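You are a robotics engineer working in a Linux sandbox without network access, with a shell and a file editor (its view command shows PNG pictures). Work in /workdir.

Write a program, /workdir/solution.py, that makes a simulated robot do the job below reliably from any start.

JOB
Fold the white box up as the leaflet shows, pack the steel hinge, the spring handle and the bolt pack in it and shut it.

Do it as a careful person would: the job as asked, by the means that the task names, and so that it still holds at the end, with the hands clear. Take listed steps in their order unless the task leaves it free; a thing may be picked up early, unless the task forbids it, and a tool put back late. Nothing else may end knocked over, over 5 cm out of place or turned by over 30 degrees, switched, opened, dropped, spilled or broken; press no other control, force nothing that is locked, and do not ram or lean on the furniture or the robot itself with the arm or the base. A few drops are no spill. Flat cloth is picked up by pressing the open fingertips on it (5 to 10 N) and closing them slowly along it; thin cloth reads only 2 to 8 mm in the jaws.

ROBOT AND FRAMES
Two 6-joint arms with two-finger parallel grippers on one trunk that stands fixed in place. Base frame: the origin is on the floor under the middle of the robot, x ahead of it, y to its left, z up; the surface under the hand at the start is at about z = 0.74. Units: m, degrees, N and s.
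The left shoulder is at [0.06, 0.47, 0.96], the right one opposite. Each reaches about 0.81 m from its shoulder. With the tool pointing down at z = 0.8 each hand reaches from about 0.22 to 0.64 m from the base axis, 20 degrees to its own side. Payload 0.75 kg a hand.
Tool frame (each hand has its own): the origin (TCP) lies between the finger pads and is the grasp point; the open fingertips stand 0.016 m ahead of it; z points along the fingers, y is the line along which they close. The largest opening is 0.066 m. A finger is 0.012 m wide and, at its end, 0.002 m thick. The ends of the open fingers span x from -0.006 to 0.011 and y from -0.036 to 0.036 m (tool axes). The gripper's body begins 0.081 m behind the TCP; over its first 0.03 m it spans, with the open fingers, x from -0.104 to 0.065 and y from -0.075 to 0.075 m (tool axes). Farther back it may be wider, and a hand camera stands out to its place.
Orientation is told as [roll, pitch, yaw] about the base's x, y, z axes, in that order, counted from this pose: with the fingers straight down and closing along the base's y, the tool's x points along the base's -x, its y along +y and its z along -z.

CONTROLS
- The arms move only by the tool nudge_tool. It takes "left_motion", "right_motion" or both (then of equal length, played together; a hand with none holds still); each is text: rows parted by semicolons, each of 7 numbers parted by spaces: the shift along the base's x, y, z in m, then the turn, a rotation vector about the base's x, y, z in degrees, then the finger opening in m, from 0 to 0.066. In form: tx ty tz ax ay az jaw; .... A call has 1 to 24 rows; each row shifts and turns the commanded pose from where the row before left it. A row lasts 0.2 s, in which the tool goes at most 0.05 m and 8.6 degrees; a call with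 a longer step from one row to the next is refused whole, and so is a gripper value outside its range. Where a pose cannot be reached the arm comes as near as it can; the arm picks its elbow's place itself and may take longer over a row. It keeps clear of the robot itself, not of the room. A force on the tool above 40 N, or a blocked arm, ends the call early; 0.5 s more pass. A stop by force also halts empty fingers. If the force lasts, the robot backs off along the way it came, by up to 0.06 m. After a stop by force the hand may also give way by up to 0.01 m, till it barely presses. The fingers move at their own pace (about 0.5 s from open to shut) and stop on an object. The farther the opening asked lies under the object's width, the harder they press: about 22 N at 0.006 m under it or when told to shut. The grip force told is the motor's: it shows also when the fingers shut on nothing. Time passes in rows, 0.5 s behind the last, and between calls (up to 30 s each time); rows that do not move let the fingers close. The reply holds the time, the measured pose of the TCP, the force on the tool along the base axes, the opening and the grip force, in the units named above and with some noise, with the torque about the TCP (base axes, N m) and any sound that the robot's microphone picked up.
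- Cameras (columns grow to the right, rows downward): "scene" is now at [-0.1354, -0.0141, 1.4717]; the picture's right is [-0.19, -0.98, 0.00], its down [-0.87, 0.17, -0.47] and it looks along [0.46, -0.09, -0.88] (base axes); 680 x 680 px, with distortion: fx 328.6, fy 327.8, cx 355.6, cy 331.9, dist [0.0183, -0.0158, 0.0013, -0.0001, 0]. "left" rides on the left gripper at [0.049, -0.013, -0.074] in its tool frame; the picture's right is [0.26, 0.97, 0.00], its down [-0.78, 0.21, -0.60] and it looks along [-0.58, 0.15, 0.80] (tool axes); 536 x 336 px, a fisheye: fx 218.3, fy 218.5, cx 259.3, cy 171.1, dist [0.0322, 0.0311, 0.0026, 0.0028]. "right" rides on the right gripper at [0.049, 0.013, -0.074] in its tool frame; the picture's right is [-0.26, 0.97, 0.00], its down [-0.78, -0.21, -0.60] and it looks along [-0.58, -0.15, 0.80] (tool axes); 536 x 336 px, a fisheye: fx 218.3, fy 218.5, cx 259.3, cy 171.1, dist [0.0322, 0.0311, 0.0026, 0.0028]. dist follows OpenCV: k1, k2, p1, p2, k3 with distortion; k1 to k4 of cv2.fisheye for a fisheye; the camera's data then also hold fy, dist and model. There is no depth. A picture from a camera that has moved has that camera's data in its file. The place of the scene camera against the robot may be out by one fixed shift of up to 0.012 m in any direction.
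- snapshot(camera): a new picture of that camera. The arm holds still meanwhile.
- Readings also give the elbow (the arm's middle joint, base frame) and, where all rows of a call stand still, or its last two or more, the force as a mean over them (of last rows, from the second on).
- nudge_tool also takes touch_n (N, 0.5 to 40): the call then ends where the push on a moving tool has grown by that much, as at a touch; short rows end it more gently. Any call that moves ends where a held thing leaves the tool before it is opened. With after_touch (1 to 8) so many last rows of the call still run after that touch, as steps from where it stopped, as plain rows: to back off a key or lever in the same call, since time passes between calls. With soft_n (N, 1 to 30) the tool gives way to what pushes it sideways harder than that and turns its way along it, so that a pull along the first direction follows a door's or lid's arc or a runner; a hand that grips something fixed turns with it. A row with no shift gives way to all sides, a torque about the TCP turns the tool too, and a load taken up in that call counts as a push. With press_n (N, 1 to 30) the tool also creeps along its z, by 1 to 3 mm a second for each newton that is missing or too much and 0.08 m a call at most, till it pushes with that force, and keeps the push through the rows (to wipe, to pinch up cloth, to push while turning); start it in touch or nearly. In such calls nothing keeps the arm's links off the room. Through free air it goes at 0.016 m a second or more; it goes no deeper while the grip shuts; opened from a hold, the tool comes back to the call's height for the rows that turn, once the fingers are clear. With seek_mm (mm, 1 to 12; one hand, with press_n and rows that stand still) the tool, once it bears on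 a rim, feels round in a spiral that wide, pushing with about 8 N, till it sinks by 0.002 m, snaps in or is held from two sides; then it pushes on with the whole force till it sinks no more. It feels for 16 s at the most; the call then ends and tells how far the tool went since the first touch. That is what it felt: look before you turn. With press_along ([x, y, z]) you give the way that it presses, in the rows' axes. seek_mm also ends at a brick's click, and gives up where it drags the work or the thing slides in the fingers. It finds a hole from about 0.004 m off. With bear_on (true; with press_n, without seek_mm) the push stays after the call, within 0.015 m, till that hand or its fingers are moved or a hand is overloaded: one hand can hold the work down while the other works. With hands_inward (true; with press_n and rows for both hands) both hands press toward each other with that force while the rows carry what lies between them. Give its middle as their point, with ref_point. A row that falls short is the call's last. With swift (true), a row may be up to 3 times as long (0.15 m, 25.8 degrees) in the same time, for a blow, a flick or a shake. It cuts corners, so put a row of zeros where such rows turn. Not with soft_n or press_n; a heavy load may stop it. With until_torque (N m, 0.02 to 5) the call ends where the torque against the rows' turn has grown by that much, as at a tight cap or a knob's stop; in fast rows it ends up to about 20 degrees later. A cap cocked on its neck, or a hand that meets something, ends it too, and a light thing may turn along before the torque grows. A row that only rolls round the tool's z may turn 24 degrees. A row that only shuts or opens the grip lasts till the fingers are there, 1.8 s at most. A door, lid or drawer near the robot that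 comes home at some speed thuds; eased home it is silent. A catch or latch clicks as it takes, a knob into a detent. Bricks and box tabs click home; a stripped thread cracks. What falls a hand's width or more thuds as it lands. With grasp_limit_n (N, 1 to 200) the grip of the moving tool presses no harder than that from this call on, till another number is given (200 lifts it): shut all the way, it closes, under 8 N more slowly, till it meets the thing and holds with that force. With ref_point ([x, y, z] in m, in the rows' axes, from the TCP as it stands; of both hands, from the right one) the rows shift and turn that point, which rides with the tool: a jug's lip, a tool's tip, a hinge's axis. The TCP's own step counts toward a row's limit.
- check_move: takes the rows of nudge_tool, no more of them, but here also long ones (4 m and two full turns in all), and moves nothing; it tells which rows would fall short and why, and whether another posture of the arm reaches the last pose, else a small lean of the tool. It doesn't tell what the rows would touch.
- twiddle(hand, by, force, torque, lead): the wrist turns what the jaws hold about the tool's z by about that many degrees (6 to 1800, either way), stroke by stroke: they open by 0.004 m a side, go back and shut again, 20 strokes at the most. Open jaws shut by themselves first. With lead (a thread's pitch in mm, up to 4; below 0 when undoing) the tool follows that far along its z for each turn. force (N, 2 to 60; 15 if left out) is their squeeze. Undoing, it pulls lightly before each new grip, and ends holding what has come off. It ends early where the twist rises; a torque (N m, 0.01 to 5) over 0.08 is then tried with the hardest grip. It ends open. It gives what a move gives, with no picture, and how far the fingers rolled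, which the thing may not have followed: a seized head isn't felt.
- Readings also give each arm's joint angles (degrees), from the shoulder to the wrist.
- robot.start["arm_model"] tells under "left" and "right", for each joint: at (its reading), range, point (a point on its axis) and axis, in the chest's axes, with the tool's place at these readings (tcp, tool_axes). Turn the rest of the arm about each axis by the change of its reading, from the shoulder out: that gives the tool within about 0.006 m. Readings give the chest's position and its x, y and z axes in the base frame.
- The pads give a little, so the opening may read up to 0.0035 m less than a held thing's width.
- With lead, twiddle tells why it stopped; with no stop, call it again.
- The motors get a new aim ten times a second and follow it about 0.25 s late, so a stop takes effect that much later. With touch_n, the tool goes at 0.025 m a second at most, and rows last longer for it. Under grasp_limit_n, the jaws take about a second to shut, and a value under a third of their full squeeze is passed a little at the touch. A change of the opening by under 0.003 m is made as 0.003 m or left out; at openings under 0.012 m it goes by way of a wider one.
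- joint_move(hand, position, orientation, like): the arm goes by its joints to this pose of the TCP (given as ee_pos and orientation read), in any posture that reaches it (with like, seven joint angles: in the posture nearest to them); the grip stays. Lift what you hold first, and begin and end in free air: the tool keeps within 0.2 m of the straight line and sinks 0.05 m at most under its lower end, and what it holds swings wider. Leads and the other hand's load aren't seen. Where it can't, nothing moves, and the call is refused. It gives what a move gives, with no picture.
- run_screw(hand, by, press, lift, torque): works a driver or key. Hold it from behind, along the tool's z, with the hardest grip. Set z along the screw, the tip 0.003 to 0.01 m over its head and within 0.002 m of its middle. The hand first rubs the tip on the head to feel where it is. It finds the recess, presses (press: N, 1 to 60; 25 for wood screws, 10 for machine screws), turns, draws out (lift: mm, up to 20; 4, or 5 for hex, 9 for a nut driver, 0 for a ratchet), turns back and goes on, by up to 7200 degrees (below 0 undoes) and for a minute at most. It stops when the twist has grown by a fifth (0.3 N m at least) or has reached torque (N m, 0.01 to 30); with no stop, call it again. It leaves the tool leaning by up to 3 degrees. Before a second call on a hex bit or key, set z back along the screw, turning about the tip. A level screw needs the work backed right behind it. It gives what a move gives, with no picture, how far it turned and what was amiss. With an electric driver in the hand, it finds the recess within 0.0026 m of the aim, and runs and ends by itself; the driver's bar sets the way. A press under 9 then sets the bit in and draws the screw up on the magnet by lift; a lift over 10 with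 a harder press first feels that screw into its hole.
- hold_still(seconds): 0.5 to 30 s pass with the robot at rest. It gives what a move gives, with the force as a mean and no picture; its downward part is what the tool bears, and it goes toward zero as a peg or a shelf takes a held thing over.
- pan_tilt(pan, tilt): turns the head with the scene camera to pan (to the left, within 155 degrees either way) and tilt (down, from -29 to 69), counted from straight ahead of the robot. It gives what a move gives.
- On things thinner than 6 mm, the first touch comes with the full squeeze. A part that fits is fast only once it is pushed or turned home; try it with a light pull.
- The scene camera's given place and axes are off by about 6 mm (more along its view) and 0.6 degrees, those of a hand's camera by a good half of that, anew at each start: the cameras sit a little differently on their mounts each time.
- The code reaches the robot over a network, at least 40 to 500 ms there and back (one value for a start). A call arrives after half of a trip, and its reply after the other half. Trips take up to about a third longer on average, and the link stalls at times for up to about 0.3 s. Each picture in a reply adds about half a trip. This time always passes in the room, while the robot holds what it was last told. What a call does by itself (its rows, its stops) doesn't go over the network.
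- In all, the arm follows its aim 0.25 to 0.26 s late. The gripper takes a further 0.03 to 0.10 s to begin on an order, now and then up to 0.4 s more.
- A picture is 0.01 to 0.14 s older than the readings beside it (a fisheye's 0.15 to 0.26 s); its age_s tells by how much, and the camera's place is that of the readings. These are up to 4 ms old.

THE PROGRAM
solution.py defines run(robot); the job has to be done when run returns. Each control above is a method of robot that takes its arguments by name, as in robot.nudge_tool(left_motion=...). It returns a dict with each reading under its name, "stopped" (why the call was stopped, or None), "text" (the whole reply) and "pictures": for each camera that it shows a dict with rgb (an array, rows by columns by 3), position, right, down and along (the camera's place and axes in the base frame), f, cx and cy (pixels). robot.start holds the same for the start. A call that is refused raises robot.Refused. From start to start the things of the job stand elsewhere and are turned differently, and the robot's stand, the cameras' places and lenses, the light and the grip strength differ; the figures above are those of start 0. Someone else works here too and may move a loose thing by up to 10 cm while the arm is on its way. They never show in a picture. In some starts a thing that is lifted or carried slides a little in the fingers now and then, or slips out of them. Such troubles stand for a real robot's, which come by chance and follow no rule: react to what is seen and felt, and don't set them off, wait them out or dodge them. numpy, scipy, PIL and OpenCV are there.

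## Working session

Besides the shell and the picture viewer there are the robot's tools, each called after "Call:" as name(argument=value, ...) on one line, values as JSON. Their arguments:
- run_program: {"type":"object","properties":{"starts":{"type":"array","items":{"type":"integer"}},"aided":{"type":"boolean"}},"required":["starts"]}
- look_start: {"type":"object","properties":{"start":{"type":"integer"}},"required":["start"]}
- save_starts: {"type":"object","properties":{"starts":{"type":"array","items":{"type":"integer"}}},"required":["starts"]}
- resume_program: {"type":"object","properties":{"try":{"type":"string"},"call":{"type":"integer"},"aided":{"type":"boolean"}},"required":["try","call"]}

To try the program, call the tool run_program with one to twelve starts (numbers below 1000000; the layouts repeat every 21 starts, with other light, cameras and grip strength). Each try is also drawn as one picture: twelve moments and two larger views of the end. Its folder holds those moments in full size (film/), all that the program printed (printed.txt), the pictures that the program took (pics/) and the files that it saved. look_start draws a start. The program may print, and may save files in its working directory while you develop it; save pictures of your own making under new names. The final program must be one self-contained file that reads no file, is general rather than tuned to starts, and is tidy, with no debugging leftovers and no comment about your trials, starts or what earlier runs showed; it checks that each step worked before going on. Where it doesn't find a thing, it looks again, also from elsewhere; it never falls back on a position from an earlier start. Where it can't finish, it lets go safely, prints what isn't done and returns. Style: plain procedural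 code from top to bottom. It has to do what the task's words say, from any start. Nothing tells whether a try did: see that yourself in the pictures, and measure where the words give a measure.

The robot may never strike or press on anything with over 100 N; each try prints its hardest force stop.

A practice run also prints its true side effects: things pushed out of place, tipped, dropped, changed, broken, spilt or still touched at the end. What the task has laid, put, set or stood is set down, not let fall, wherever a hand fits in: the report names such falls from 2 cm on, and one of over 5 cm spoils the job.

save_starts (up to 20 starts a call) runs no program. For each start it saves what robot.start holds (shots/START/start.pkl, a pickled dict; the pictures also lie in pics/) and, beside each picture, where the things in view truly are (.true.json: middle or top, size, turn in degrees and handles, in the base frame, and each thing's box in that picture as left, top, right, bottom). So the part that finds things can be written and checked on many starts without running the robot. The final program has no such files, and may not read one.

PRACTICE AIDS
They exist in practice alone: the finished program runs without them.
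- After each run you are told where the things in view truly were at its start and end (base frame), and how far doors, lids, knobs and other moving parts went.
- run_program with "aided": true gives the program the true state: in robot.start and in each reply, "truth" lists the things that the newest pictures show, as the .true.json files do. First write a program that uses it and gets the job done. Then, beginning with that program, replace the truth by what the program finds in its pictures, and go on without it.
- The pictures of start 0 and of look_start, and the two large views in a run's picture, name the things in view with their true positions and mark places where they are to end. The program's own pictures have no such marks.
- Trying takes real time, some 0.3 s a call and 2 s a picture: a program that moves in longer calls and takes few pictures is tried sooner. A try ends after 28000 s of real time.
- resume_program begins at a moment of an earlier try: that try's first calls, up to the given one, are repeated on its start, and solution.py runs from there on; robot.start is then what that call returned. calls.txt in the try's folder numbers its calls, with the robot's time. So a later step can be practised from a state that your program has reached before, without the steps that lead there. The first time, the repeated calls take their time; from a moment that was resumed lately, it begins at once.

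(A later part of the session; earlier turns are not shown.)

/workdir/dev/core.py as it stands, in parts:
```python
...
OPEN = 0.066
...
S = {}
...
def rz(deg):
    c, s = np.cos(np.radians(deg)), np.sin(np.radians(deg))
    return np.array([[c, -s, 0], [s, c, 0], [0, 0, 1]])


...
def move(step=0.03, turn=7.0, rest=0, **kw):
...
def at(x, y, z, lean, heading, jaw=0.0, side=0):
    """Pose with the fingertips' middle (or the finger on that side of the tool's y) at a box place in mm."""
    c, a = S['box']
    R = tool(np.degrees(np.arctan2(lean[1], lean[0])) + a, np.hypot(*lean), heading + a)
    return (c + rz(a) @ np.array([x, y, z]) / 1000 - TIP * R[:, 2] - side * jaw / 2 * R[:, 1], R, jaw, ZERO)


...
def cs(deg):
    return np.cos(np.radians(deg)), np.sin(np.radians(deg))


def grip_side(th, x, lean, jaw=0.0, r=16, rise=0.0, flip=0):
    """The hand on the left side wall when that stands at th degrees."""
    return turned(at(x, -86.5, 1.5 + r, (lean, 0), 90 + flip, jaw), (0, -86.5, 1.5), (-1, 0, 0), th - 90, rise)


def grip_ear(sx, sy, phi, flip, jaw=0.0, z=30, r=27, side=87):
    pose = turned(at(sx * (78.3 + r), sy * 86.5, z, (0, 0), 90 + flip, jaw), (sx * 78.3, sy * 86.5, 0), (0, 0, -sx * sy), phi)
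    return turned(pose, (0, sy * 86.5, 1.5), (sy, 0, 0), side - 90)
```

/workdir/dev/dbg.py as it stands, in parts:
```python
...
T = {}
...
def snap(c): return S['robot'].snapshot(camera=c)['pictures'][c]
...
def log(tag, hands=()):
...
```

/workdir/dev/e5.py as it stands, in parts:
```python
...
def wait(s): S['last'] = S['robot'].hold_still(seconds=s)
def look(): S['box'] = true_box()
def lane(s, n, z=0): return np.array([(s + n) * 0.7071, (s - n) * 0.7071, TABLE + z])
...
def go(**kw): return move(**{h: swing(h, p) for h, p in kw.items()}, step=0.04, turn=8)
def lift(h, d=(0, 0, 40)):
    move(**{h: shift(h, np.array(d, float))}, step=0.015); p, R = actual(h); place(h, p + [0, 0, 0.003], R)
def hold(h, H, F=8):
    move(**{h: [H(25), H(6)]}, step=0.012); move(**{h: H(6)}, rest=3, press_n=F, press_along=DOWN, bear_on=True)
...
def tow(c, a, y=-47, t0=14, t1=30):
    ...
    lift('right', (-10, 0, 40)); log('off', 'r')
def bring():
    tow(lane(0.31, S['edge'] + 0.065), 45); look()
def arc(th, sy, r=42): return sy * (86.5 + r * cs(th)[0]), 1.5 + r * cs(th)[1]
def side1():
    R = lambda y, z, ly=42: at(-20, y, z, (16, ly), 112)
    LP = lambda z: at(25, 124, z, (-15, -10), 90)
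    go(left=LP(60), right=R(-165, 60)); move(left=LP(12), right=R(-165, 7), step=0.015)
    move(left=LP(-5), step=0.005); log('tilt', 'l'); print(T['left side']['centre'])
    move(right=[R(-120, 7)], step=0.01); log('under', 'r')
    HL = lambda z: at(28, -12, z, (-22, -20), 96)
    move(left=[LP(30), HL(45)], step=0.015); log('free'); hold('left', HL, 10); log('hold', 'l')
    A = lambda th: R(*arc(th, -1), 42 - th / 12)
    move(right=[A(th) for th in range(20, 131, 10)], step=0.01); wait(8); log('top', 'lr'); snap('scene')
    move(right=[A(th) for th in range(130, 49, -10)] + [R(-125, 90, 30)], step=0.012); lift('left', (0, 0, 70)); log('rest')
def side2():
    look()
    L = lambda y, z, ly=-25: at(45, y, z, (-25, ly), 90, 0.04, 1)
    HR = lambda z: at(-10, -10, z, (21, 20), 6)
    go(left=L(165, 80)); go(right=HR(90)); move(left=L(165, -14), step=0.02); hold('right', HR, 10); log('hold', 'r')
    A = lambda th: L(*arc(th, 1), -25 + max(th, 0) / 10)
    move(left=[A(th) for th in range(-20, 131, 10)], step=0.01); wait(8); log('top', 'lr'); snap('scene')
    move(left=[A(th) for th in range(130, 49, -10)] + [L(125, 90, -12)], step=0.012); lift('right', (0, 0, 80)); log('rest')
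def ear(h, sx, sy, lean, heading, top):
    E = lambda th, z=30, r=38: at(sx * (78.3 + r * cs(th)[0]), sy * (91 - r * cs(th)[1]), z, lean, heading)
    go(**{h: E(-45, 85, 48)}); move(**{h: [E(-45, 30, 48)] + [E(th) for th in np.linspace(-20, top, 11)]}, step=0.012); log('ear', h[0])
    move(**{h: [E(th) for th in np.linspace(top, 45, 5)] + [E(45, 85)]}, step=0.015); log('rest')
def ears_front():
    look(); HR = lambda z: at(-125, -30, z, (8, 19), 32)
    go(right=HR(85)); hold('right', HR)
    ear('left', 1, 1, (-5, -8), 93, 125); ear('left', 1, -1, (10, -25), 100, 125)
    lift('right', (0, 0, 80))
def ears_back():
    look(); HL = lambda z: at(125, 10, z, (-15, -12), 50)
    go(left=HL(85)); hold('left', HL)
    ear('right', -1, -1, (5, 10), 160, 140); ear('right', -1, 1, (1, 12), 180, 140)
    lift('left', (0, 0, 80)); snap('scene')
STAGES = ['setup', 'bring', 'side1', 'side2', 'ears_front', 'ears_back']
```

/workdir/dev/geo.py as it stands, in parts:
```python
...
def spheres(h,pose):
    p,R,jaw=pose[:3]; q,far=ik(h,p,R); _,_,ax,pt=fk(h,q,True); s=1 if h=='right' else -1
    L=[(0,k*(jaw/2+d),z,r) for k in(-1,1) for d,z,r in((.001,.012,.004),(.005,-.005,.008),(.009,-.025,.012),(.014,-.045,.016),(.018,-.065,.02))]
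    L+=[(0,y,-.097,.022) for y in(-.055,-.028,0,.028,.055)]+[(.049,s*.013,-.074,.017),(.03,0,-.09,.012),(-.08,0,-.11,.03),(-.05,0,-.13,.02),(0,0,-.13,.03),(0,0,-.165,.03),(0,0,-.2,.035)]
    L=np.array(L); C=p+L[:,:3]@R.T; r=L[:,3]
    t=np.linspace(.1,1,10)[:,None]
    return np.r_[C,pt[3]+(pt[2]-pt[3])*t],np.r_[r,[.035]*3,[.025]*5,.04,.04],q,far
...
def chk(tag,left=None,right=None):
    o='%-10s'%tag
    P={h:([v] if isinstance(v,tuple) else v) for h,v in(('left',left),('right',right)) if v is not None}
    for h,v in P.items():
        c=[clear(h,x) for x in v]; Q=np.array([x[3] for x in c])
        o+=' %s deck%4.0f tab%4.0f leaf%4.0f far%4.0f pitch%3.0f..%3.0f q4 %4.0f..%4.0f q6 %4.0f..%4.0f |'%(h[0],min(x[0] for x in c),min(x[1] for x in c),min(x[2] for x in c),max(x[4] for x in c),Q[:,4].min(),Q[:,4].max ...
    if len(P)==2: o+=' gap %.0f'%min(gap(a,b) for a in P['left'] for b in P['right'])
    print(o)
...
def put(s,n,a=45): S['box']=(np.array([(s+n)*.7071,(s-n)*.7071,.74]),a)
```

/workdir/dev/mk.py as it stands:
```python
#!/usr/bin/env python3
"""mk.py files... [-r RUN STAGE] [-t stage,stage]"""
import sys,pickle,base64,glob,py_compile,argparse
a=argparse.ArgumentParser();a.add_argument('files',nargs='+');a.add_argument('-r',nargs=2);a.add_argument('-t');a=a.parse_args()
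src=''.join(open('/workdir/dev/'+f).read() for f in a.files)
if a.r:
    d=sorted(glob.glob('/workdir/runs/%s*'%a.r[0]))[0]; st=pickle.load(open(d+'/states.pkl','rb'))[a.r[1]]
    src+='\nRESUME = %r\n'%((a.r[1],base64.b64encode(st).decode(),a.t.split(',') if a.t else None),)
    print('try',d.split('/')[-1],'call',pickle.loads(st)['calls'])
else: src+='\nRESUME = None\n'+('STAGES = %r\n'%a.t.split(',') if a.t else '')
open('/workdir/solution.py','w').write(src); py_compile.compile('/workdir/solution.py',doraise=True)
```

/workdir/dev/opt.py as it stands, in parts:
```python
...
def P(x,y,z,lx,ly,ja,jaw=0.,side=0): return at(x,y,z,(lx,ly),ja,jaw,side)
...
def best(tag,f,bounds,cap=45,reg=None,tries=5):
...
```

```bash
cd /workdir/dev; python3 - <<'E'
s=open('e5.py').read()
s=s[:s.index('def bring(')]+'''def bring():
    tow(lane(0.28, S['edge'] + 0.055), 53); look()
def arc(th, sy, r=42): return sy * (86.5 + r * cs(th)[0]), 1.5 + r * cs(th)[1]
def side1():
    G = lambda th, jaw=0.0, r=16, rise=0.0: grip_side(th, -35, 20, jaw, r, rise)
    LP = lambda z: at(65, 118, z, (-15, -10), 90)
    back = G(42, OPEN, 16, 19); out = lambda d: (back[0] + rz(S['box'][1]) @ np.array(d) / 1000,) + back[1:]
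    go(left=LP(60), right=out([0, -45, 50])); move(left=LP(12), right=out([0, -45, 0]), step=0.015)
    move(left=LP(-4), step=0.005); log('tilt', 'l'); print(T['left side']['centre'])
    move(right=back, step=0.01); log('under', 'r'); snap('right')
    move(right=G(42, 0, 16, 19), rest=3); log('pinch', 'r')
    move(left=LP(90), right=G(45), step=0.01); log('down', 'r')
    move(right=[G(t) for t in range(55, 136, 10)], step=0.01, turn=6); log('top', 'r'); wait(8)
    move(right=[G(t) for t in range(125, 84, -10)], step=0.01, turn=6); log('back', 'r')
    c0, a0 = S['box']; c, a = lane(0.28, S['edge'] + 0.065), 78; path = []
    for s in np.linspace(0, 1, 5)[1:]:
        S['box'] = (c0 + (c - c0) * s, a0 + (a - a0) * s); path.append(G(85, rise=1))
    move(right=path, step=0.01, turn=4); log('carried', 'r')
    move(right=G(85, 0.03), rest=2); move(right=G(85, 0.03, 90), step=0.02); log('free')
def side2():
    look()
    L = lambda y, z, ly=-25: at(45, y, z, (-28, ly), 90, 0.04, 1)
    HR = lambda z: at(-10, -10, z, (21, 15), 6)
    go(left=L(165, 80)); go(right=HR(90)); move(left=L(165, -14), step=0.02); hold('right', HR, 10); log('hold', 'r')
    A = lambda th: L(*arc(th, 1), -25 + max(th, 0) / 10)
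    move(left=[A(th) for th in list(range(-20, 131, 10)) + [136]], step=0.01); wait(8); log('top', 'lr'); snap('scene')
    move(left=[A(th) for th in range(130, 49, -10)] + [L(125, 90, -12)], step=0.012); lift('right', (0, 0, 80)); log('rest')
def ear(h, sx, sy, flip, top):
    look(); E = lambda phi, jaw=0.0, z=30: grip_ear(sx, sy, phi, flip, jaw, z)
    go(**{h: E(0, 0.05, 85)}); move(**{h: E(0, 0.05)}, step=0.015); move(**{h: E(0)}, rest=3); log('pinch', h[0])
    move(**{h: [E(t) for t in np.linspace(0, 40, 4)]}, step=0.01); log('ear40', h[0])
    move(**{h: [E(t) for t in np.linspace(40, top, 9)]}, step=0.01); log('ear', h[0])
    move(**{h: [E(t) for t in np.linspace(top, 75, 5)]}, step=0.01); move(**{h: E(75, 0.025)}, rest=2); move(**{h: E(75, 0.025, 90)}, step=0.02); log('rest')
def ears_front():
    look(); go(right=at(-200, -60, 150, (0, 0), 90))
    ear('left', 1, 1, 0, 140); ear('left', 1, -1, 180, 140); snap('scene')
STAGES = ['setup', 'bring', 'side1', 'side2', 'ears_front']
'''
open('e5.py','w').write(s)
E
./mk.py core.py dbg.py e5.py
```

```text
(no output)
```

Call:
run_program(starts=[5], aided=true)

```text
start 5: the program ran to its end; ended at 134 s after 56 calls; force stops 0; side effects: none; picture: runs/027_start5/film.png
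truly, at the start (base frame, m): white box middle [0.398, -0.147, 0.742], turned 136.0 degrees; steel hinge middle [0.549, 0.127, 0.749], turned -122.0 degrees; white box inside top [0.397, -0.148, 0.743], turned 136.0 degrees; spring handle middle [0.584, 0.012, 0.752], turned -151.0 degrees; bolt pack middle [0.63, -0.174, 0.75], turned -111.0 degrees; white box left back ear middle [0.404, -0.303, 0.741], turned to 0.0 degrees (shut 90.0, open 0.0); white box left side middle [0.479, -0.226, 0.742], turned to 0.0 degrees (shut 90.0, open 0.0); white box back wall middle [0.322, -0.225, 0.741], turned to 0.0 degrees (shut 90.0, open 0.0); white box left lid wing middle [0.322, -0.372, 0.741], turned to 0.0 degrees (shut 90.0, open 0.0); leaflet middle [0.504, -0.495, 0.873], turned -136.0 degrees; white box lid middle [0.251, -0.298, 0.741], turned to 0.0 degrees (shut 90.0, open 0.0); white box right front ear middle [0.392, 0.009, 0.742], turned to -0.0 degrees (shut 90.0, open 0.0); white box right side middle [0.317, -0.068, 0.742], turned to -0.0 degrees (shut 90.0, open 0.0); white box left front ear middle [0.554, -0.149, 0.742], turned to -0.0 degrees (shut 90.0, open 0.0); white box right back ear middle [0.242, -0.145, 0.741], turned to 0.0 degrees (shut 90.0, open 0.0); white box front wall middle [0.474, -0.07, 0.742], turned to -0.0 degrees (shut 90.0, open 0.0)
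truly, at the end (base frame, m): white box middle [0.411, -0.014, 0.742], turned -177.0 degrees; steel hinge middle [0.568, 0.178, 0.749], turned -135.0 degrees; white box inside top [0.411, -0.015, 0.743], turned -177.0 degrees; spring handle middle [0.616, 0.072, 0.752], turned 129.0 degrees; bolt pack middle [0.63, -0.174, 0.75], turned -111.0 degrees; white box left front ear middle [0.474, 0.084, 0.772], turned to 55.9 degrees (shut 90.0, open 0.0); white box left side middle [0.502, -0.009, 0.768], turned to 79.4 degrees (shut 90.0, open 0.0); white box front wall middle [0.406, 0.095, 0.742], turned to 0.3 degrees (shut 90.0, open 0.0); white box wall top middle [0.405, 0.124, 0.742], turned to 0.0 degrees (shut 90.0, open 0.0); white box inner wall middle [0.403, 0.154, 0.742], turned to -0.0 degrees (shut 90.0, open 0.0); white box lid middle [0.421, -0.225, 0.741], turned to 0.0 degrees (shut 90.0, open 0.0); white box back wall middle [0.416, -0.122, 0.742], turned to -0.0 degrees (shut 90.0, open 0.0); white box right lid wing middle [0.319, -0.233, 0.742], turned to 0.2 degrees (shut 90.0, open 0.0); white box left back ear middle [0.508, -0.117, 0.768], turned to -0.4 degrees (shut 90.0, open 0.0); white box right back ear middle [0.303, -0.126, 0.742], turned to 1.0 degrees (shut 90.0, open 0.0); white box left lid wing middle [0.523, -0.223, 0.742], turned to 0.1 degrees (shut 90.0, open 0.0)
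truly, parts that move: white box left back ear turns from 90 (shut) to 0 (open) degrees: 0 at the start, -0.4 to 0 on the way, -0.4 at the end; white box left side turns from 90 (shut) to 0 (open) degrees: 0 at the start, 0 to 134.5 on the way, 79.4 at the end; white box back wall turns from 90 (shut) to 0 (open) degrees: 0 at the start, -0.5 to 0.6 on the way, -0 at the end; white box left lid wing turns from 90 (shut) to 0 (open) degrees: 0 at the start, 0 to 0.1 on the way, 0.1 at the end; white box lid turns from 90 (shut) to 0 (open) degrees: 0 at the start, -0.1 to 0.4 on the way, 0 at the end; white box right front ear turns from 90 (shut) to 0 (open) degrees: -0 at the start, -0 to -0 on the way, 0 at the end; white box right side turns from 90 (shut) to 0 (open) degrees: -0 at the start, -4 to -0 on the way, 0 at the end; white box left front ear turns from 90 (shut) to 0 (open) degrees: -0 at the start, -1.7 to 121.6 on the way, 55.9 at the end
  7 slot    s197 n390 a47 | | r 85,-45,3 e -1,-1,-5 F -9,1,7 j30
  8 towed   s283 n267 a51 | | r 91,-37,5 e 2,-11,-8 F -8,-2,8 j30
 10 off     s274 n263 a52 | | r 81,-34,31 e -2,0,-4 F -0,-0,-0 j30
 13 tilt    s273 n264 a52 TILT5 |RS-2 | l 65,116,-2 e -1,-3,2 F -0,1,3 j0
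[0.468, -0.064, 0.758]
 14 under   s273 n264 a52 TILT5 |RS-2 | r -37,-97,25 e -3,0,-6 F 8,-3,-5 j66
 16 pinch   s271 n252 a53 TILT5 |RS-4 LS33 | r -36,-107,28 e -2,2,-3 F 3,-1,-2 j2
 17 down    s271 n254 a53 |RS-1 LS38 | r -36,-107,14 e -2,-1,1 F -2,-1,10 j2
 18 top     s277 n262 a53 |RS-1 LS134 | r -35,-66,18 e 4,9,5 F -4,1,9 j2
 20 back    s276 n263 a53 |RS-1 LS85 | r -34,-88,25 e 4,-1,8 F -9,-0,14 j2
 21 carried s286 n260 a76 |LS84 | r -36,-89,25 e 1,-3,7 F -7,4,10 j2
 23 free    s286 n260 a76 |LS79
   !! 28 ["left hand out of reach, approached as far as the arm can: row 2 (row 2: the arm would meet the robot's body; short by 0.012 m and 0.0 degrees)"]
 30 hold    s290 n260 a76 |LS79 | r -13,-7,-0 e 0,0,-6 F -7,4,12 j0
   !! 31 ["left hand out of reach, approached as far as the arm can: row 1 (row 1: the arm would meet the robot's body; short by 0.012 m and 2.0 degrees)"]
 32 top     s291 n260 a76 |LS79 | l 42,147,62 e -0,-1,-0 F -10,12,4 j40 | r -13,-8,0 e 1,-0,-6 F -6,3,11 j0
   !! 34 ['left hand out of reach, approached as far as the arm can: row 2 (row 2: joint 4 at its end (1 is at the shoulder); short by 0.016 m and 1.0 degrees)']
 36 rest    s290 n260 a76 |LS79
 42 pinch   s290 n260 a76 |LS79 | l 100,82,36 e -5,-6,6 F -1,0,2 j0
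 43 ear40   s290 n260 a76 |LS79 | l 94,64,39 e -5,-6,8 F 3,5,1 j0
 44 ear     s290 n260 a76 |LS79 | l 52,64,38 e -5,-7,7 F -1,-1,1 j0
 47 rest    s290 n260 a76 |LS79
 50 pinch   s291 n263 a75 |LS85 LF-2 | l 104,-85,31 e -3,-3,1 F 4,8,0 j2
 51 ear40   s286 n289 a88 |LS87 LF25 | l 102,-75,32 e -3,-4,1 F -9,-11,-2 j2
 52 ear     s283 n301 a92 TILT1 |LS88 LF122 | l 65,-64,37 e -5,-3,7 F 10,9,0 j2
 55 rest    s281 n301 a93 |LS79 LF56 RB1
```

```bash
cd /workdir/dev; cat > g3.py <<'E'
from opt import *
put(.28,.26,78)
for x,l in ((-45,20),(-50,28)):
  for sx,sy,f in ((1,1,0),(1,-1,180)): chk('F%d'%sy,[grip_ear(sx,sy,t,f) for t in range(0,151,25)],grip_side(85,x,l,0,20))
for sy,f in ((1,0),(1,180),(-1,0)):
  best('B%d %d'%(sy,f),lambda hx,hy,hlx,hly,hja:([P(hx,hy,3,hlx,hly,hja)],[grip_ear(-1,sy,t,f) for t in range(0,151,30)]),[(90,125),(-60,-20),(-25,10),(-25,10),(-120,100)],tries=2)
best('front',lambda lx0,lx,ly,hx,hy,hlx,hly,hja:([P(170,70,-12,lx0,-28,0,.06,-1)]+[P(x,y,z,lx,ly,0,j,-1) for x,y,z,j in((83,10,90,.06),(45,0,56,.045))],[P(hx,hy,3,hlx,hly,hja)]),[(-25,25),(-10,0),(-20,10),(-40,0),(-30,30),(0,45),(-20,20),(-30,200)])
put(.31,.26,48)
arc=lambda th,sy,r=42:(sy*(86.5+r*cs(th)[0]),1.5+r*cs(th)[1])
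L = lambda y, z, ly=-25: at(45, y, z, (-28, ly), 90, 0.04, 1)
chk('side2',[L(160,80),L(160,-14)]+[L(*arc(t,1),-25+max(t,0)/10) for t in range(-20,137,13)],at(-10, -10, 3, (21, 20), 6))
E
time python3 g3.py
```

```text
F1         l deck  69 tab 102 leaf 406 far 460 pitch 44.. 50 q4   -3..  -3 q6  -13.. 133 | r deck 208 tab  73 leaf 225 far 529 pitch 49.. 49 q4   21..  21 q6  -48.. -48 | gap 52
F-1        l deck 182 tab 104 leaf 322 far 593 pitch 74.. 83 q4    1..   2 q6  -62..  93 | r deck 208 tab  73 leaf 225 far 529 pitch 49.. 49 q4   21..  21 q6  -48.. -48 | gap -20
F1         l deck  69 tab 102 leaf 406 far 460 pitch 44.. 50 q4   -3..  -3 q6  -13.. 133 | r deck 202 tab  62 leaf 213 far 503 pitch 40.. 40 q4   34..  34 q6  -61.. -61 | gap 62
F-1        l deck 182 tab 104 leaf 322 far 593 pitch 74.. 83 q4    1..   2 q6  -62..  93 | r deck 202 tab  62 leaf 213 far 503 pitch 40.. 40 q4   34..  34 q6  -61.. -61 | gap 6
B1 0 [122. -36.   1.  -6.  86.] min 18
           l deck 177 tab  76 leaf 389 far 496 pitch 50.. 50 q4   -5..  -5 q6  120.. 120 | r deck  36 tab 102 leaf 353 far 503 pitch 50.. 58 q4   -4..  -3 q6 -163.. -12 | gap 90
B1 0 [ 91. -55.  -2.  -2.  15.] min 18
           l deck 206 tab  75 leaf 355 far 536 pitch 59.. 59 q4    0..   0 q6   47..  47 | r deck  36 tab 102 leaf 353 far 503 pitch 50.. 58 q4   -4..  -3 q6 -163.. -12 | gap 71
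B1 180 [114. -44. -20.   0.  -4.] min 11
           l deck 208 tab  68 leaf1000 far 493 pitch 48.. 48 q4   26..  26 q6    1..   1 | r deck  36 tab 102 leaf 327 far 503 pitch 50.. 58 q4   -4..  -3 q6   17.. 168 | gap 72
B1 180 [122. -21. -24.   5.  96.] min 11
           l deck 192 tab  55 leaf1000 far 480 pitch 51.. 51 q4   33..  33 q6   95..  95 | r deck  36 tab 102 leaf 327 far 503 pitch 50.. 58 q4   -4..  -3 q6   17.. 168 | gap 99
B-1 0 [114. -44. -20.   0.  -4.] min 50
           l deck 208 tab  68 leaf1000 far 493 pitch 48.. 48 q4   26..  26 q6    1..   1 | r deck 185 tab 104 leaf 223 far 571 pitch 66.. 75 q4    3..   3 q6  -37.. 118 | gap 72
B-1 0 [122. -21. -24.   5.  96.] min 50
           l deck 192 tab  55 leaf1000 far 480 pitch 51.. 51 q4   33..  33 q6   95..  95 | r deck 185 tab 104 leaf 223 far 571 pitch 66.. 75 q4    3..   3 q6  -37.. 118 | gap 91
front [ 23.  -8. -16. -39. -26.  30.  14.  37.] min 61
           l deck  63 tab  28 leaf 404 far 453 pitch 36.. 44 q4  -59..  -4 q6   38..  98 | r deck 162 tab  46 leaf 237 far 489 pitch 41.. 41 q4   46..  46 q6  -17.. -17 | gap 65
front [ 23.  -6. -17. -32. -13.  31.  13.  68.] min 61
           l deck  63 tab  28 leaf 404 far 453 pitch 36.. 44 q4  -59..  -8 q6   41..  98 | r deck 155 tab  47 leaf 250 far 485 pitch 39.. 39 q4   47..  47 q6  -48.. -48 | gap 68
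side2      l deck  87 tab  28 leaf 392 far 471 pitch 31.. 49 q4   40..  91 q6   -4..  57 | r deck 171 tab  59 leaf 246 far 520 pitch 38.. 38 q4   32..  32 q6   61..  61 | gap 60
real	0m3.944s
user	0m5.374s
sys	0m0.068s
```

```bash
cd /workdir/dev; python3 - <<'E'
s=open('e5.py').read()
a=s.index("    c0, a0 = S['box']; c, a = lane(0.28"); 
s=s[:a]+'''    carry(lane(0.31, S['edge'] + 0.07), 48)
def carry(c, a):
    G = lambda jaw=0.0, r=19, rise=0.0: grip_side(85, -35, 20, jaw, r, rise)
    c0, a0 = S['box']; path = []
    for s in np.linspace(0, 1, 5)[1:]:
        S['box'] = (c0 + (c - c0) * s, a0 + (a - a0) * s); path.append(G(rise=1))
    move(right=path, step=0.01, turn=4); log('carried', 'r')
    move(right=G(0.03), rest=2); move(right=G(0.03, 90), step=0.02); log('free')
def side2():
    look()
    L = lambda y, z, ly=-25: at(45, y, z, (-28, ly), 90, 0.04, 1)
    HR = lambda z: at(-10, -10, z, (21, 20), 6)
    go(left=L(160, 80)); go(right=HR(90)); move(left=L(160, -14), step=0.02); hold('right', HR, 10); log('hold', 'r')
    A = lambda th: L(*arc(th, 1), -25 + max(th, 0) / 10)
    move(left=[A(th) for th in list(range(-20, 131, 10)) + [136]], step=0.01); wait(8); log('top', 'lr')
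    move(left=[A(th) for th in range(130, 49, -10)] + [L(125, 90, -12)], step=0.012); lift('right', (0, 0, 80)); log('rest')
def turn_box():
    look(); G = lambda jaw=0.0, r=19: grip_side(80, -35, 20, jaw, r)
    go(right=G(0.04, 90), left=at(130, 130, 130, (0, 0), 90)); move(right=G(0.04), step=0.015); move(right=G(), rest=3)
    carry(lane(0.275, S['edge'] + 0.065), 78)
def ear(h, sx, sy, flip, top, pause=0):
    look(); E = lambda phi, jaw=0.0, z=30: grip_ear(sx, sy, phi, flip, jaw, z)
    go(**{h: E(0, 0.05, 85)}); move(**{h: E(0, 0.05)}, step=0.015); move(**{h: E(0)}, rest=3); log('pinch', h[0])
    move(**{h: [E(t) for t in np.linspace(0, top, 12)]}, step=0.01); log('ear', h[0])
    if pause: wait(pause)
    move(**{h: [E(t) for t in np.linspace(top, 85, 5)]}, step=0.01); move(**{h: E(85, 0.025)}, rest=2); move(**{h: E(85, 0.025, 90)}, step=0.02); log('rest')
def ears_front():
    look(); HR = lambda z: at(-150, -10, z, (10, 0), 90)
    go(right=HR(90)); hold('right', HR, 6)
    ear('left', 1, 1, 0, 145); ear('left', 1, -1, 180, 145); lift('right', (0, 0, 90))
def ears_back():
    look(); HL = lambda z: at(115, -40, z, (-20, 0), 0)
    go(left=HL(90)); hold('left', HL, 6)
    ear('right', -1, -1, 0, 150, 8); ear('right', -1, 1, 0, 150, 8); lift('left', (0, 0, 90)); snap('scene')
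def front():
    look(); HR = lambda z: at(-35, -15, z, (30, 13), 60)
    L = lambda x, y, z, lean, jaw=0.06: at(x, y, z, lean, 0, jaw, -1)
    go(left=L(170, 110, 60, (20, -28)), right=HR(90)); move(left=L(170, 110, -14, (20, -28)), step=0.02); hold('right', HR, 10); log('hold', 'r')
    move(left=[L(170, 68, -14, (20, -28)), L(170, 60, 5, (20, -28))], step=0.008); log('hook', 'l')
    A = lambda th: L(81.5 + 88 * cs(th)[0], 60 - th * 0.6, 88 * cs(th)[1], (20 - th * 0.3, -28 + th * 0.15))
    move(left=[A(th) for th in range(10, 51, 10)], step=0.01); log('50', 'l')
    move(left=[A(th) for th in range(60, 91, 10)], step=0.01); log('90', 'l'); snap('scene')
    B = lambda x, z, jaw=0.06: L(x, 5, z, (-5, -12), jaw)
    for x, z, j in ((68, 85, .06), (55, 78, .06), (47, 68, .06), (44, 56, .06)):
        move(left=B(x, z, j), step=0.006); log('roll', 'l')
    snap('scene'); snap('right')
STAGES = ['setup', 'bring', 'side1', 'side2', 'turn_box', 'ears_front', 'ears_back', 'front']
'''
s=s.replace("move(left=LP(90), right=G(45), step=0.01)","move(left=LP(90), right=G(45, r=19), step=0.01)").replace("[G(t) for t in range(55, 136, 10)]","[G(t, r=19) for t in range(55, 136, 10)]").replace("[G(t) for t in range(125, 84, -10)]","[G(t, r=19) for t in range(125, 84, -10)]")
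open('e5.py','w').write(s)
E
./mk.py core.py dbg.py e5.py -r 027 side1
```

```text
try 027_start5 call 10
```

Call:
resume_program(try="027_start5", call=10, aided=true)

```text
start 5: the program ran to its end; ended at 217 s after 85 calls; force stops 0; side effects: kit box is still touched; kit box right front ear is still touched; kit box left back ear is still touched; picture: runs/028_start5/film.png
truly, at the start (base frame, m): white box middle [0.398, -0.147, 0.742], turned 136.0 degrees; steel hinge middle [0.549, 0.127, 0.749], turned -122.0 degrees; white box inside top [0.397, -0.148, 0.743], turned 136.0 degrees; spring handle middle [0.584, 0.012, 0.752], turned -151.0 degrees; bolt pack middle [0.63, -0.174, 0.75], turned -111.0 degrees; white box left back ear middle [0.404, -0.303, 0.741], turned to 0.0 degrees (shut 90.0, open 0.0); white box left side middle [0.479, -0.226, 0.742], turned to 0.0 degrees (shut 90.0, open 0.0); white box back wall middle [0.322, -0.225, 0.741], turned to 0.0 degrees (shut 90.0, open 0.0); white box left lid wing middle [0.322, -0.372, 0.741], turned to 0.0 degrees (shut 90.0, open 0.0); leaflet middle [0.504, -0.495, 0.873], turned -136.0 degrees; white box lid middle [0.251, -0.298, 0.741], turned to 0.0 degrees (shut 90.0, open 0.0); white box right front ear middle [0.392, 0.009, 0.742], turned to -0.0 degrees (shut 90.0, open 0.0); white box right side middle [0.317, -0.068, 0.742], turned to -0.0 degrees (shut 90.0, open 0.0); white box left front ear middle [0.554, -0.149, 0.742], turned to -0.0 degrees (shut 90.0, open 0.0); white box right back ear middle [0.242, -0.145, 0.741], turned to 0.0 degrees (shut 90.0, open 0.0); white box front wall middle [0.474, -0.07, 0.742], turned to -0.0 degrees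 (shut 90.0, open 0.0)
truly, at the end (base frame, m): white box middle [0.409, 0.006, 0.741], turned 156.0 degrees; steel hinge middle [0.586, 0.186, 0.749], turned -129.0 degrees; white box inside top [0.408, 0.004, 0.743], turned 156.0 degrees; spring handle middle [0.618, 0.07, 0.752], turned 129.0 degrees; bolt pack middle [0.63, -0.174, 0.75], turned -111.0 degrees; white box right front ear middle [0.388, 0.111, 0.772], turned to 71.1 degrees (shut 90.0, open 0.0); white box left back ear middle [0.432, -0.09, 0.772], turned to 92.7 degrees (shut 90.0, open 0.0); white box back wall middle [0.364, -0.093, 0.741], turned to 0.1 degrees (shut 90.0, open 0.0); white box right back ear middle [0.319, -0.042, 0.772], turned to 85.2 degrees (shut 90.0, open 0.0); white box front wall middle [0.453, 0.104, 0.745], turned to 6.8 degrees (shut 90.0, open 0.0); white box left side middle [0.491, -0.032, 0.768], turned to 82.1 degrees (shut 90.0, open 0.0); white box right side middle [0.326, 0.043, 0.768], turned to 81.2 degrees (shut 90.0, open 0.0); white box wall top middle [0.466, 0.131, 0.748], turned to 0.6 degrees (shut 90.0, open 0.0); white box left front ear middle [0.501, 0.058, 0.772], turned to 74.2 degrees (shut 90.0, open 0.0); white box inner wall middle [0.478, 0.157, 0.753], turned to 1.0 degrees (shut 90.0, open 0.0); white box lid middle [0.321, -0.187, 0.742], turned to -0.1 degrees (shut 90.0, open 0.0)
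truly, parts that move: white box left back ear turns from 90 (shut) to 0 (open) degrees: 0 at the start, -0.1 to 144.6 on the way, 92.7 at the end; white box left side turns from 90 (shut) to 0 (open) degrees: 0 at the start, 0 to 134.2 on the way, 82.1 at the end; white box back wall turns from 90 (shut) to 0 (open) degrees: 0 at the start, -1.1 to 0.8 on the way, 0.1 at the end; white box left lid wing turns from 90 (shut) to 0 (open) degrees: 0 at the start, 0 to 0.6 on the way, 0.6 at the end; white box lid turns from 90 (shut) to 0 (open) degrees: 0 at the start, -0.1 to 0.5 on the way, -0.1 at the end; white box right front ear turns from 90 (shut) to 0 (open) degrees: -0 at the start, -1.3 to 135 on the way, 71.1 at the end; white box right side turns from 90 (shut) to 0 (open) degrees: -0 at the start, -4.7 to 134.9 on the way, 81.2 at the end; white box left front ear turns from 90 (shut) to 0 (open) degrees: -0 at the start, -0.1 to 142.6 on the way, 74.2 at the end
n253 a53 TILT5 |RS-5 LS33 | r -38,-105,28 e -2,2,-3 F 5,-1,-2 j2
 18 down    s272 n256 a53 |RS-1 LS41 | r -37,-105,14 e -2,2,-1 F -2,-1,9 j2
 19 top     s277 n260 a53 |RS-1 LS134 | r -37,-67,17 e 2,7,2 F -5,2,6 j2
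 21 back    s276 n263 a53 |RS-1 LS85 | r -36,-88,24 e 2,-1,3 F -8,1,9 j2
 22 carried s308 n263 a50 |RS-1 LS85 | r -36,-88,24 e 1,1,2 F -9,0,8 j2
 24 free    s308 n263 a50 |RS-1 LS79
 29 hold    s311 n263 a50 |RS-1 LS79 | r -12,-9,0 e 1,0,-6 F -9,-1,13 j0
 31 top     s313 n268 a50 |RS135 LS79 RF-1 RB-1 | l 43,40,37 e 2,-2,2 F 1,7,3 j40 | r -11,-9,0 e 3,-4,-6 F -8,-1,12 j0
 34 rest    s311 n267 a50 |RS79 LS79 RF-1 RB-1
 38 carried s276 n256 a78 TILT1 |RS79 LS84 RF-1 RB-1 | r -40,-88,17 e -2,3,-4 F -5,5,2 j2
 40 free    s276 n256 a78 |RS79 LS79 RF-1 RB-1
 46 pinch   s276 n258 a77 |RS87 LS79 RB-1 | l 102,91,31 e -3,-1,1 F -0,1,4 j2
 47 ear     s279 n262 a76 |RS83 LS79 RF135 RB-1 | l 60,75,32 e 6,-7,2 F 4,2,1 j2
 50 rest    s279 n262 a76 |RS80 LS79 RF70 RB-1
 53 pinch   s281 n264 a75 |RS80 LS86 RF70 RB-1 | l 105,-85,31 e -1,-1,1 F 1,1,6 j2
 54 ear     s281 n264 a75 |RS80 LS85 RF70 LF143 RB-1 | l 58,-71,33 e 1,-1,2 F 3,3,12 j2
 57 rest    s281 n264 a75 |RS80 LS79 RF70 LF74 RB-1
 65 pinch   s281 n265 a75 |RS80 LS86 RF70 LF74 RB-1 | r -106,-88,26 e -1,-0,-4 F -4,2,6 j2
 66 ear     s280 n264 a74 |RS80 LS84 RF70 LF74 RB-1 LB144 | r -54,-72,27 e -1,4,-3 F -10,5,3 j2
 70 rest    s280 n264 a74 |RS80 LS80 RF70 LF74 RB-1 LB84
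 73 pinch   s280 n264 a74 |RS87 LS79 RF70 LF74 LB84 | r -108,88,26 e -3,0,-4 F -2,0,2 j2
 74 ear     s275 n269 a76 TILT1 |RS86 LS79 RF70 LF74 RB145 LB84 BW-1 | r -49,71,29 e -3,-7,-2 F -6,0,0 j2
 78 rest    s275 n265 a74 |RS80 LS79 RF70 LF74 RB85 LB84
 85 hold    s281 n267 a75 |RS80 LS81 RF70 LF74 RB85 LB87 | r -36,-9,3 e 3,-1,-3 F -5,3,12 j0
 86 hook    s288 n276 a70 TILT1 |RS80 LS81 RF70 LF74 RB85 LB90 FW11 WT2 | l 187,92,15 e -1,-1,1 F 2,2,-7 j60
 87 50      s293 n286 a66 |RS80 LS82 RF70 LF74 RB85 LB93 FW7 IW1 | l 151,76,74 e -2,-4,4 F 1,-0,-6 j60
 88 90      s293 n286 a66 |RS80 LS82 RF70 LF74 RB85 LB93 FW7 IW1 | l 99,47,88 e -1,-1,3 F 2,5,1 j60
 90 roll    s293 n286 a66 |RS80 LS82 RF70 LF74 RB85 LB93 FW7 IW1 | l 87,43,86 e -0,-2,3 F 2,5,0 j60
 91 roll    s293 n286 a66 |RS80 LS82 RF70 LF74 RB85 LB93 FW7 IW1 | l 75,41,79 e 0,-2,3 F 3,5,1 j60
 92 roll    s293 n286 a66 |RS80 LS82 RF70 LF74 RB85 LB93 FW7 IW1 | l 66,39,69 e -1,-3,4 F 3,6,2 j60
 93 roll    s293 n285 a66 |RS81 LS82 RF70 LF74 RB85 LB93 FW7 IW1 | l 63,36,59 e 0,-5,5 F 2,3,2 j60
```

```bash
cd /workdir/dev; cat >> opt.py <<'E'
def walls(h,pose,W):
    C,r=spheres(h,pose)[:2]; c,a=S['box']; Q=(C-c)@rz(a)*1000
    return min((np.linalg.norm(np.maximum(np.maximum(np.array(lo)-Q,Q-np.array(hi)),0),axis=1)-r*1000).min() for lo,hi in W)
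TRAY=[((-78,85,0),(78,96,53)),((-78,-96,0),(78,-85,53)),((-84,28,0),(-72,90,60)),((-84,-90,0),(-72,-28,60))]
E
cat > g3.py <<'E'
from opt import *
put(.278,.262,76)
f=lambda ly0,lx,ly,hx,hy,hlx,hly,hja:([P(215,35,-14,-45,ly0,0),P(170,35,-14,-45,ly0,0)]+[P(x,y,z,lx,ly,0,j,-1) for x,y,z,j in((83,10,90,.06),(45,0,56,.045))],[P(hx,hy,3,hlx,hly,hja)])
best('front',f,[(-15,15),(-12,0),(-20,10),(-35,0),(-30,30),(0,45),(-20,20),(-30,200)],reg=lambda *v:max(0,8-walls('right',f(*v)[1][0],TRAY))*3)
E
time python3 g3.py
```

```text
front [  3. -10. -14. -13. -30.  12.  20.   9.] min 44
           l deck 138 tab   5 leaf 401 far 455 pitch 35.. 54 q4    0..  65 q6  -48..  35 | r deck 191 tab  65 leaf 237 far 572 pitch 70.. 70 q4   25..  25 q6   41..  41 | gap 44
front [  8.  -9.  -7. -20.  -6.  27.   3. -29.] min 43
           l deck 149 tab   4 leaf 401 far 478 pitch 46.. 58 q4    5..  60 q6  -42..  31 | r deck 137 tab  60 leaf 247 far 477 pitch 28.. 28 q4   32..  32 q6   67..  67 | gap 43
real	0m11.184s
user	0m14.065s
sys	0m0.188s
```

```bash
cd /workdir/dev; python3 - <<'E'
s=open('e5.py').read()
a=s.index("def front("); b=s.index("STAGES")
s=s[:a]+'''def front():
    look(); HR = lambda z: at(-17, -15, z, (20, 12), -10)
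    L = lambda x, y, z, lean, jaw=0.0: at(x, y, z, lean, 0, jaw, -1)
    go(left=L(215, 35, 60, (-45, 5)), right=HR(90)); move(left=L(215, 35, -14, (-45, 5)), step=0.02); hold('right', HR, 10); log('hold', 'r')
    move(left=[L(172, 35, -14, (-45, 5)), L(170, 35, 5, (-45, 5))], step=0.008); log('hook', 'l')
    A = lambda th: L(81.5 + 88 * cs(th)[0], 35 - th * 0.3, 88 * cs(th)[1], (-45 + th * 0.36, 5 - th * 0.17))
    move(left=[A(th) for th in range(10, 51, 10)], step=0.01); log('50', 'l')
    move(left=[A(th) for th in range(60, 91, 10)], step=0.01); log('90', 'l')
def roll():
    B = lambda x, z, jaw=0.0: at(x, 8, z, (-10, -10), 0, jaw, -1)
    for x, z, j in ((68, 85, .0), (55, 78, .0), (47, 68, .0), (44, 58, .0)):
        move(left=B(x, z, j), step=0.006); log('roll', 'l')
    snap('scene'); snap('right')
'''+s[b:].replace("'front']","'front', 'roll']")
open('e5.py','w').write(s)
E
./mk.py core.py dbg.py e5.py -r 028 front
```

```text
try 028_start5 call 81
```

Call:
resume_program(try="028_start5", call=81, aided=true)

```text
start 5: the program ran to its end; ended at 220 s after 15 calls; force stops 0; side effects: kit box is still touched; kit box inner is still touched; picture: runs/029_start5/film.png
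truly, at the start (base frame, m): white box middle [0.398, -0.147, 0.742], turned 136.0 degrees; steel hinge middle [0.549, 0.127, 0.749], turned -122.0 degrees; white box inside top [0.397, -0.148, 0.743], turned 136.0 degrees; spring handle middle [0.584, 0.012, 0.752], turned -151.0 degrees; bolt pack middle [0.63, -0.174, 0.75], turned -111.0 degrees; white box left back ear middle [0.404, -0.303, 0.741], turned to 0.0 degrees (shut 90.0, open 0.0); white box left side middle [0.479, -0.226, 0.742], turned to 0.0 degrees (shut 90.0, open 0.0); white box back wall middle [0.322, -0.225, 0.741], turned to 0.0 degrees (shut 90.0, open 0.0); white box left lid wing middle [0.322, -0.372, 0.741], turned to 0.0 degrees (shut 90.0, open 0.0); leaflet middle [0.504, -0.495, 0.873], turned -136.0 degrees; white box lid middle [0.251, -0.298, 0.741], turned to 0.0 degrees (shut 90.0, open 0.0); white box right front ear middle [0.392, 0.009, 0.742], turned to -0.0 degrees (shut 90.0, open 0.0); white box right side middle [0.317, -0.068, 0.742], turned to -0.0 degrees (shut 90.0, open 0.0); white box left front ear middle [0.554, -0.149, 0.742], turned to -0.0 degrees (shut 90.0, open 0.0); white box right back ear middle [0.242, -0.145, 0.741], turned to 0.0 degrees (shut 90.0, open 0.0); white box front wall middle [0.474, -0.07, 0.742], turned to -0.0 degrees (shut 90.0, open 0.0)
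truly, at the end (base frame, m): white box middle [0.39, 0.009, 0.741], turned 162.0 degrees; steel hinge middle [0.586, 0.186, 0.749], turned -129.0 degrees; white box inside top [0.389, 0.008, 0.743], turned 162.0 degrees; spring handle middle [0.618, 0.07, 0.752], turned 129.0 degrees; bolt pack middle [0.63, -0.174, 0.75], turned -111.0 degrees; white box inner wall middle [0.405, 0.053, 0.803], turned to 13.3 degrees (shut 90.0, open 0.0); white box wall top middle [0.414, 0.08, 0.796], turned to 60.8 degrees (shut 90.0, open 0.0); white box left back ear middle [0.424, -0.087, 0.773], turned to 84.4 degrees (shut 90.0, open 0.0); white box front wall middle [0.415, 0.085, 0.768], turned to 93.6 degrees (shut 90.0, open 0.0); white box right front ear middle [0.347, 0.091, 0.773], turned to 119.7 degrees (shut 90.0, open 0.0); white box left side middle [0.477, -0.019, 0.768], turned to 79.6 degrees (shut 90.0, open 0.0); white box back wall middle [0.356, -0.094, 0.741], turned to 0.0 degrees (shut 90.0, open 0.0); white box right back ear middle [0.305, -0.047, 0.773], turned to 85.2 degrees (shut 90.0, open 0.0); white box left front ear middle [0.473, 0.05, 0.772], turned to 117.2 degrees (shut 90.0, open 0.0); white box right side middle [0.303, 0.038, 0.768], turned to 78.5 degrees (shut 90.0, open 0.0); white box lid middle [0.324, -0.191, 0.742], turned to -0.0 degrees (shut 90.0, open 0.0)
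truly, parts that move: white box left back ear turns from 90 (shut) to 0 (open) degrees: 0 at the start, -0.1 to 144.6 on the way, 84.4 at the end; white box left side turns from 90 (shut) to 0 (open) degrees: 0 at the start, 0 to 134.2 on the way, 79.6 at the end; white box back wall turns from 90 (shut) to 0 (open) degrees: 0 at the start, -1.1 to 0.3 on the way, 0 at the end; white box left lid wing turns from 90 (shut) to 0 (open) degrees: 0 at the start, 0 to 0.6 on the way, 0.6 at the end; white box lid turns from 90 (shut) to 0 (open) degrees: 0 at the start, -0.2 to 0.5 on the way, -0 at the end; white box right front ear turns from 90 (shut) to 0 (open) degrees: -0 at the start, -1.3 to 135 on the way, 119.7 at the end; white box right side turns from 90 (shut) to 0 (open) degrees: -0 at the start, -4.7 to 134.9 on the way, 78.5 at the end; white box left front ear turns from 90 (shut) to 0 (open) degrees: -0 at the start, -0.1 to 142.6 on the way, 117.2 at the end
 87 hold    s279 n264 a74 |RS80 LS79 RF70 LF74 RB85 LB84 | r -20,-12,0 e 1,1,-6 F -4,2,10 j0
 88 hook    s280 n264 a74 |RS80 LS79 RF70 LF74 RB85 LB84 FW4 WT5 IW5 | l 189,29,4 e 23,-8,-1 F 9,-2,-4 j0
 89 50      s280 n267 a73 |RS80 LS79 RF70 LF74 RB85 LB84 FW20 WT54 IW11 | l 141,22,69 e 6,-5,2 F 2,0,-4 j0
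 90 90      s282 n269 a72 |RS72 LS75 RF78 LF80 RB85 LB84 FW60 WT59 IW10 | l 80,16,90 e 2,-3,2 F 5,7,2 j0
 91 roll    s282 n269 a72 |RS72 LS74 RF82 LF83 RB85 LB84 FW70 WT59 IW10 | l 65,15,88 e 1,-3,3 F 5,7,2 j0
 92 roll    s282 n269 a72 |RS72 LS74 RF94 LF92 RB85 LB84 FW79 WT59 IW10 | l 51,15,83 e -0,-3,5 F 5,5,4 j0
 93 roll    s282 n269 a72 |RS75 LS76 RF108 LF106 RB85 LB84 FW88 WT59 IW12 | l 39,13,77 e -3,-4,8 F 3,4,5 j0
 94 roll    s282 n269 a72 |RS78 LS79 RF119 LF117 RB85 LB84 FW93 WT61 IW13 | l 32,13,70 e -8,-4,11 F 1,4,8 j0
```

```bash
cd /workdir/dev; python3 - <<'E'
s=open('e5.py').read()
a=s.index("def front("); b=s.index("STAGES")
s=s[:a]+'''def front():
    look(); HR = lambda z: at(-17, -15, z, (20, 12), -10)
    L = lambda x, y, z, lean, jaw=0.0: at(x, y, z, lean, 0, jaw, -1)
    go(left=L(225, 35, 60, (-50, 5)), right=HR(90)); move(left=L(225, 35, -28, (-50, 5)), step=0.02); hold('right', HR, 10); log('hold', 'r')
    A = lambda th: L(81.5 + (97 - th / 20) * cs(th)[0], 35 - th * 0.3, (97 - th / 20) * cs(th)[1], (-50 + max(th, 0) * 0.4, 5 - th * 0.17))
    move(left=[A(th) for th in (-17, -10, 0, 10)], step=0.008); log('hook', 'l')
    move(left=[A(th) for th in range(20, 51, 10)], step=0.01); log('50', 'l')
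    move(left=[A(th) for th in range(60, 81, 10)], step=0.01); log('80', 'l')
def B(x, z, jaw=0.0, lean=-10): return at(x, 8, z, (lean, -10), 0, jaw, -1)
def roll():
    for x, z, j in ((82, 92, 0), (68, 90, .0), (55, 82, .0), (46, 70, .0), (42, 58, .0), (42, 50, 0), (50, 45, 0), (58, 42, 0)):
        move(left=B(x, z, j), step=0.006); log('roll', 'l')
    snap('scene'); snap('right')
'''+s[b:]
open('e5.py','w').write(s)
E
./mk.py core.py dbg.py e5.py -r 028 front
```

```text
try 028_start5 call 81
```

Call:
resume_program(try="028_start5", call=81, aided=true)

```text
start 5: the program ran to its end; ended at 225 s after 19 calls; force stops 0; side effects: kit box is still touched; kit box inner is still touched; picture: runs/030_start5/film.png
truly, at the start (base frame, m): white box middle [0.398, -0.147, 0.742], turned 136.0 degrees; steel hinge middle [0.549, 0.127, 0.749], turned -122.0 degrees; white box inside top [0.397, -0.148, 0.743], turned 136.0 degrees; spring handle middle [0.584, 0.012, 0.752], turned -151.0 degrees; bolt pack middle [0.63, -0.174, 0.75], turned -111.0 degrees; white box left back ear middle [0.404, -0.303, 0.741], turned to 0.0 degrees (shut 90.0, open 0.0); white box left side middle [0.479, -0.226, 0.742], turned to 0.0 degrees (shut 90.0, open 0.0); white box back wall middle [0.322, -0.225, 0.741], turned to 0.0 degrees (shut 90.0, open 0.0); white box left lid wing middle [0.322, -0.372, 0.741], turned to 0.0 degrees (shut 90.0, open 0.0); leaflet middle [0.504, -0.495, 0.873], turned -136.0 degrees; white box lid middle [0.251, -0.298, 0.741], turned to 0.0 degrees (shut 90.0, open 0.0); white box right front ear middle [0.392, 0.009, 0.742], turned to -0.0 degrees (shut 90.0, open 0.0); white box right side middle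 [0.317, -0.068, 0.742], turned to -0.0 degrees (shut 90.0, open 0.0); white box left front ear middle [0.554, -0.149, 0.742], turned to -0.0 degrees (shut 90.0, open 0.0); white box right back ear middle [0.242, -0.145, 0.741], turned to 0.0 degrees (shut 90.0, open 0.0); white box front wall middle [0.474, -0.07, 0.742], turned to -0.0 degrees (shut 90.0, open 0.0)
truly, at the end (base frame, m): white box middle [0.386, 0.011, 0.741], turned 163.0 degrees; steel hinge middle [0.586, 0.186, 0.749], turned -129.0 degrees; white box inside top [0.385, 0.009, 0.743], turned 163.0 degrees; spring handle middle [0.618, 0.07, 0.752], turned 129.0 degrees; bolt pack middle [0.63, -0.174, 0.75], turned -111.0 degrees; white box inner wall middle [0.397, 0.048, 0.802], turned to 11.8 degrees (shut 90.0, open 0.0); white box wall top middle [0.405, 0.075, 0.795], turned to 53.0 degrees (shut 90.0, open 0.0); white box front wall middle [0.407, 0.083, 0.768], turned to 102.1 degrees (shut 90.0, open 0.0); white box left back ear middle [0.428, -0.087, 0.776], turned to 84.4 degrees (shut 90.0, open 0.0); white box left side middle [0.477, -0.017, 0.767], turned to 70.3 degrees (shut 90.0, open 0.0); white box back wall middle [0.355, -0.093, 0.741], turned to 0.1 degrees (shut 90.0, open 0.0); white box right front ear middle [0.327, 0.086, 0.773], turned to 140.8 degrees (shut 90.0, open 0.0); white box left front ear middle [0.476, 0.041, 0.773], turned to 140.8 degrees (shut 90.0, open 0.0); white box right back ear middle [0.298, -0.047, 0.776], turned to 85.2 degrees (shut 90.0, open 0.0); white box right side middle [0.294, 0.038, 0.767], turned to 70.3 degrees (shut 90.0, open 0.0); white box lid middle [0.325, -0.192, 0.742], turned to -0.1 degrees (shut 90.0, open 0.0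)
truly, parts that move: white box left back ear turns from 90 (shut) to 0 (open) degrees: 0 at the start, 0 to 84.4 on the way, 84.4 at the end; white box left side turns from 90 (shut) to 0 (open) degrees: 0 at the start, 0 to 79.4 on the way, 70.3 at the end; white box back wall turns from 90 (shut) to 0 (open) degrees: 0 at the start, 0 to 0.1 on the way, 0.1 at the end; white box left lid wing turns from 90 (shut) to 0 (open) degrees: 0 at the start, 0 to 0.5 on the way, 0.5 at the end; white box lid turns from 90 (shut) to 0 (open) degrees: 0 at the start, -0.1 to 0 on the way, -0.1 at the end; white box right front ear turns from 90 (shut) to 0 (open) degrees: -0 at the start, -0 to 141.3 on the way, 140.8 at the end; white box right side turns from 90 (shut) to 0 (open) degrees: -0 at the start, -0 to 79.8 on the way, 70.3 at the end; white box left front ear turns from 90 (shut) to 0 (open) degrees: -0 at the start, -0 to 141.3 on the way, 140.8 at the end
 87 hold    s278 n264 a74 |RS80 LS79 RF70 LF74 RB85 LB84 | r -19,-13,0 e 1,1,-6 F -5,3,13 j0
 88 hook    s279 n263 a74 |RS80 LS79 RF70 LF74 RB85 LB84 FW13 WT8 IW7 | l 179,30,16 e 6,-3,-1 F 2,-5,-5 j0
 89 50      s279 n265 a73 |RS76 LS78 RF73 LF75 RB85 LB84 FW44 WT12 IW11 | l 145,20,77 e 6,-6,4 F 3,1,-1 j0
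 90 80      s279 n265 a73 |RS72 LS74 RF85 LF85 RB85 LB84 FW78 WT7 IW6 | l 97,10,95 e 3,-6,3 F 3,5,1 j0
 91 roll    s280 n266 a73 |RS72 LS74 RF89 LF89 RB85 LB84 FW88 WT7 IW6 | l 80,10,95 e 1,-3,3 F 5,7,1 j0
 92 roll    s280 n266 a73 |RS72 LS74 RF96 LF97 RB85 LB84 FW92 WT8 IW6 | l 72,7,93 e 7,-6,2 F 5,6,3 j0
 93 roll    s280 n266 a73 |RS72 LS73 RF110 LF115 RB85 LB84 FW96 WT13 IW10 | l 62,3,86 e 11,-10,4 F 8,5,4 j0
 94 roll    s280 n266 a73 |RS70 LS71 RF122 LF126 RB85 LB84 FW99 WT31 IW12 | l 53,1,76 e 11,-12,6 F 6,5,5 j0
 95 roll    s280 n266 a73 |RS69 LS69 RF134 LF132 RB85 LB84 FW102 WT47 IW12 | l 45,1,67 e 7,-12,9 F 7,5,9 j0
 96 roll    s280 n266 a73 |RS70 LS70 RF140 LF140 RB85 LB84 FW103 WT51 IW12 | l 43,1,64 e 5,-12,14 F 6,4,18 j0
 97 roll    s280 n266 a73 |RS71 LS71 RF141 LF141 RB85 LB84 FW103 WT52 IW12 | l 43,1,64 e -3,-12,19 F -1,-4,13 j0
 98 roll    s281 n265 a73 |RS70 LS70 RF141 LF141 RB85 LB84 FW102 WT53 IW12 | l 44,1,64 e -9,-11,22 F -5,-7,9 j0
```

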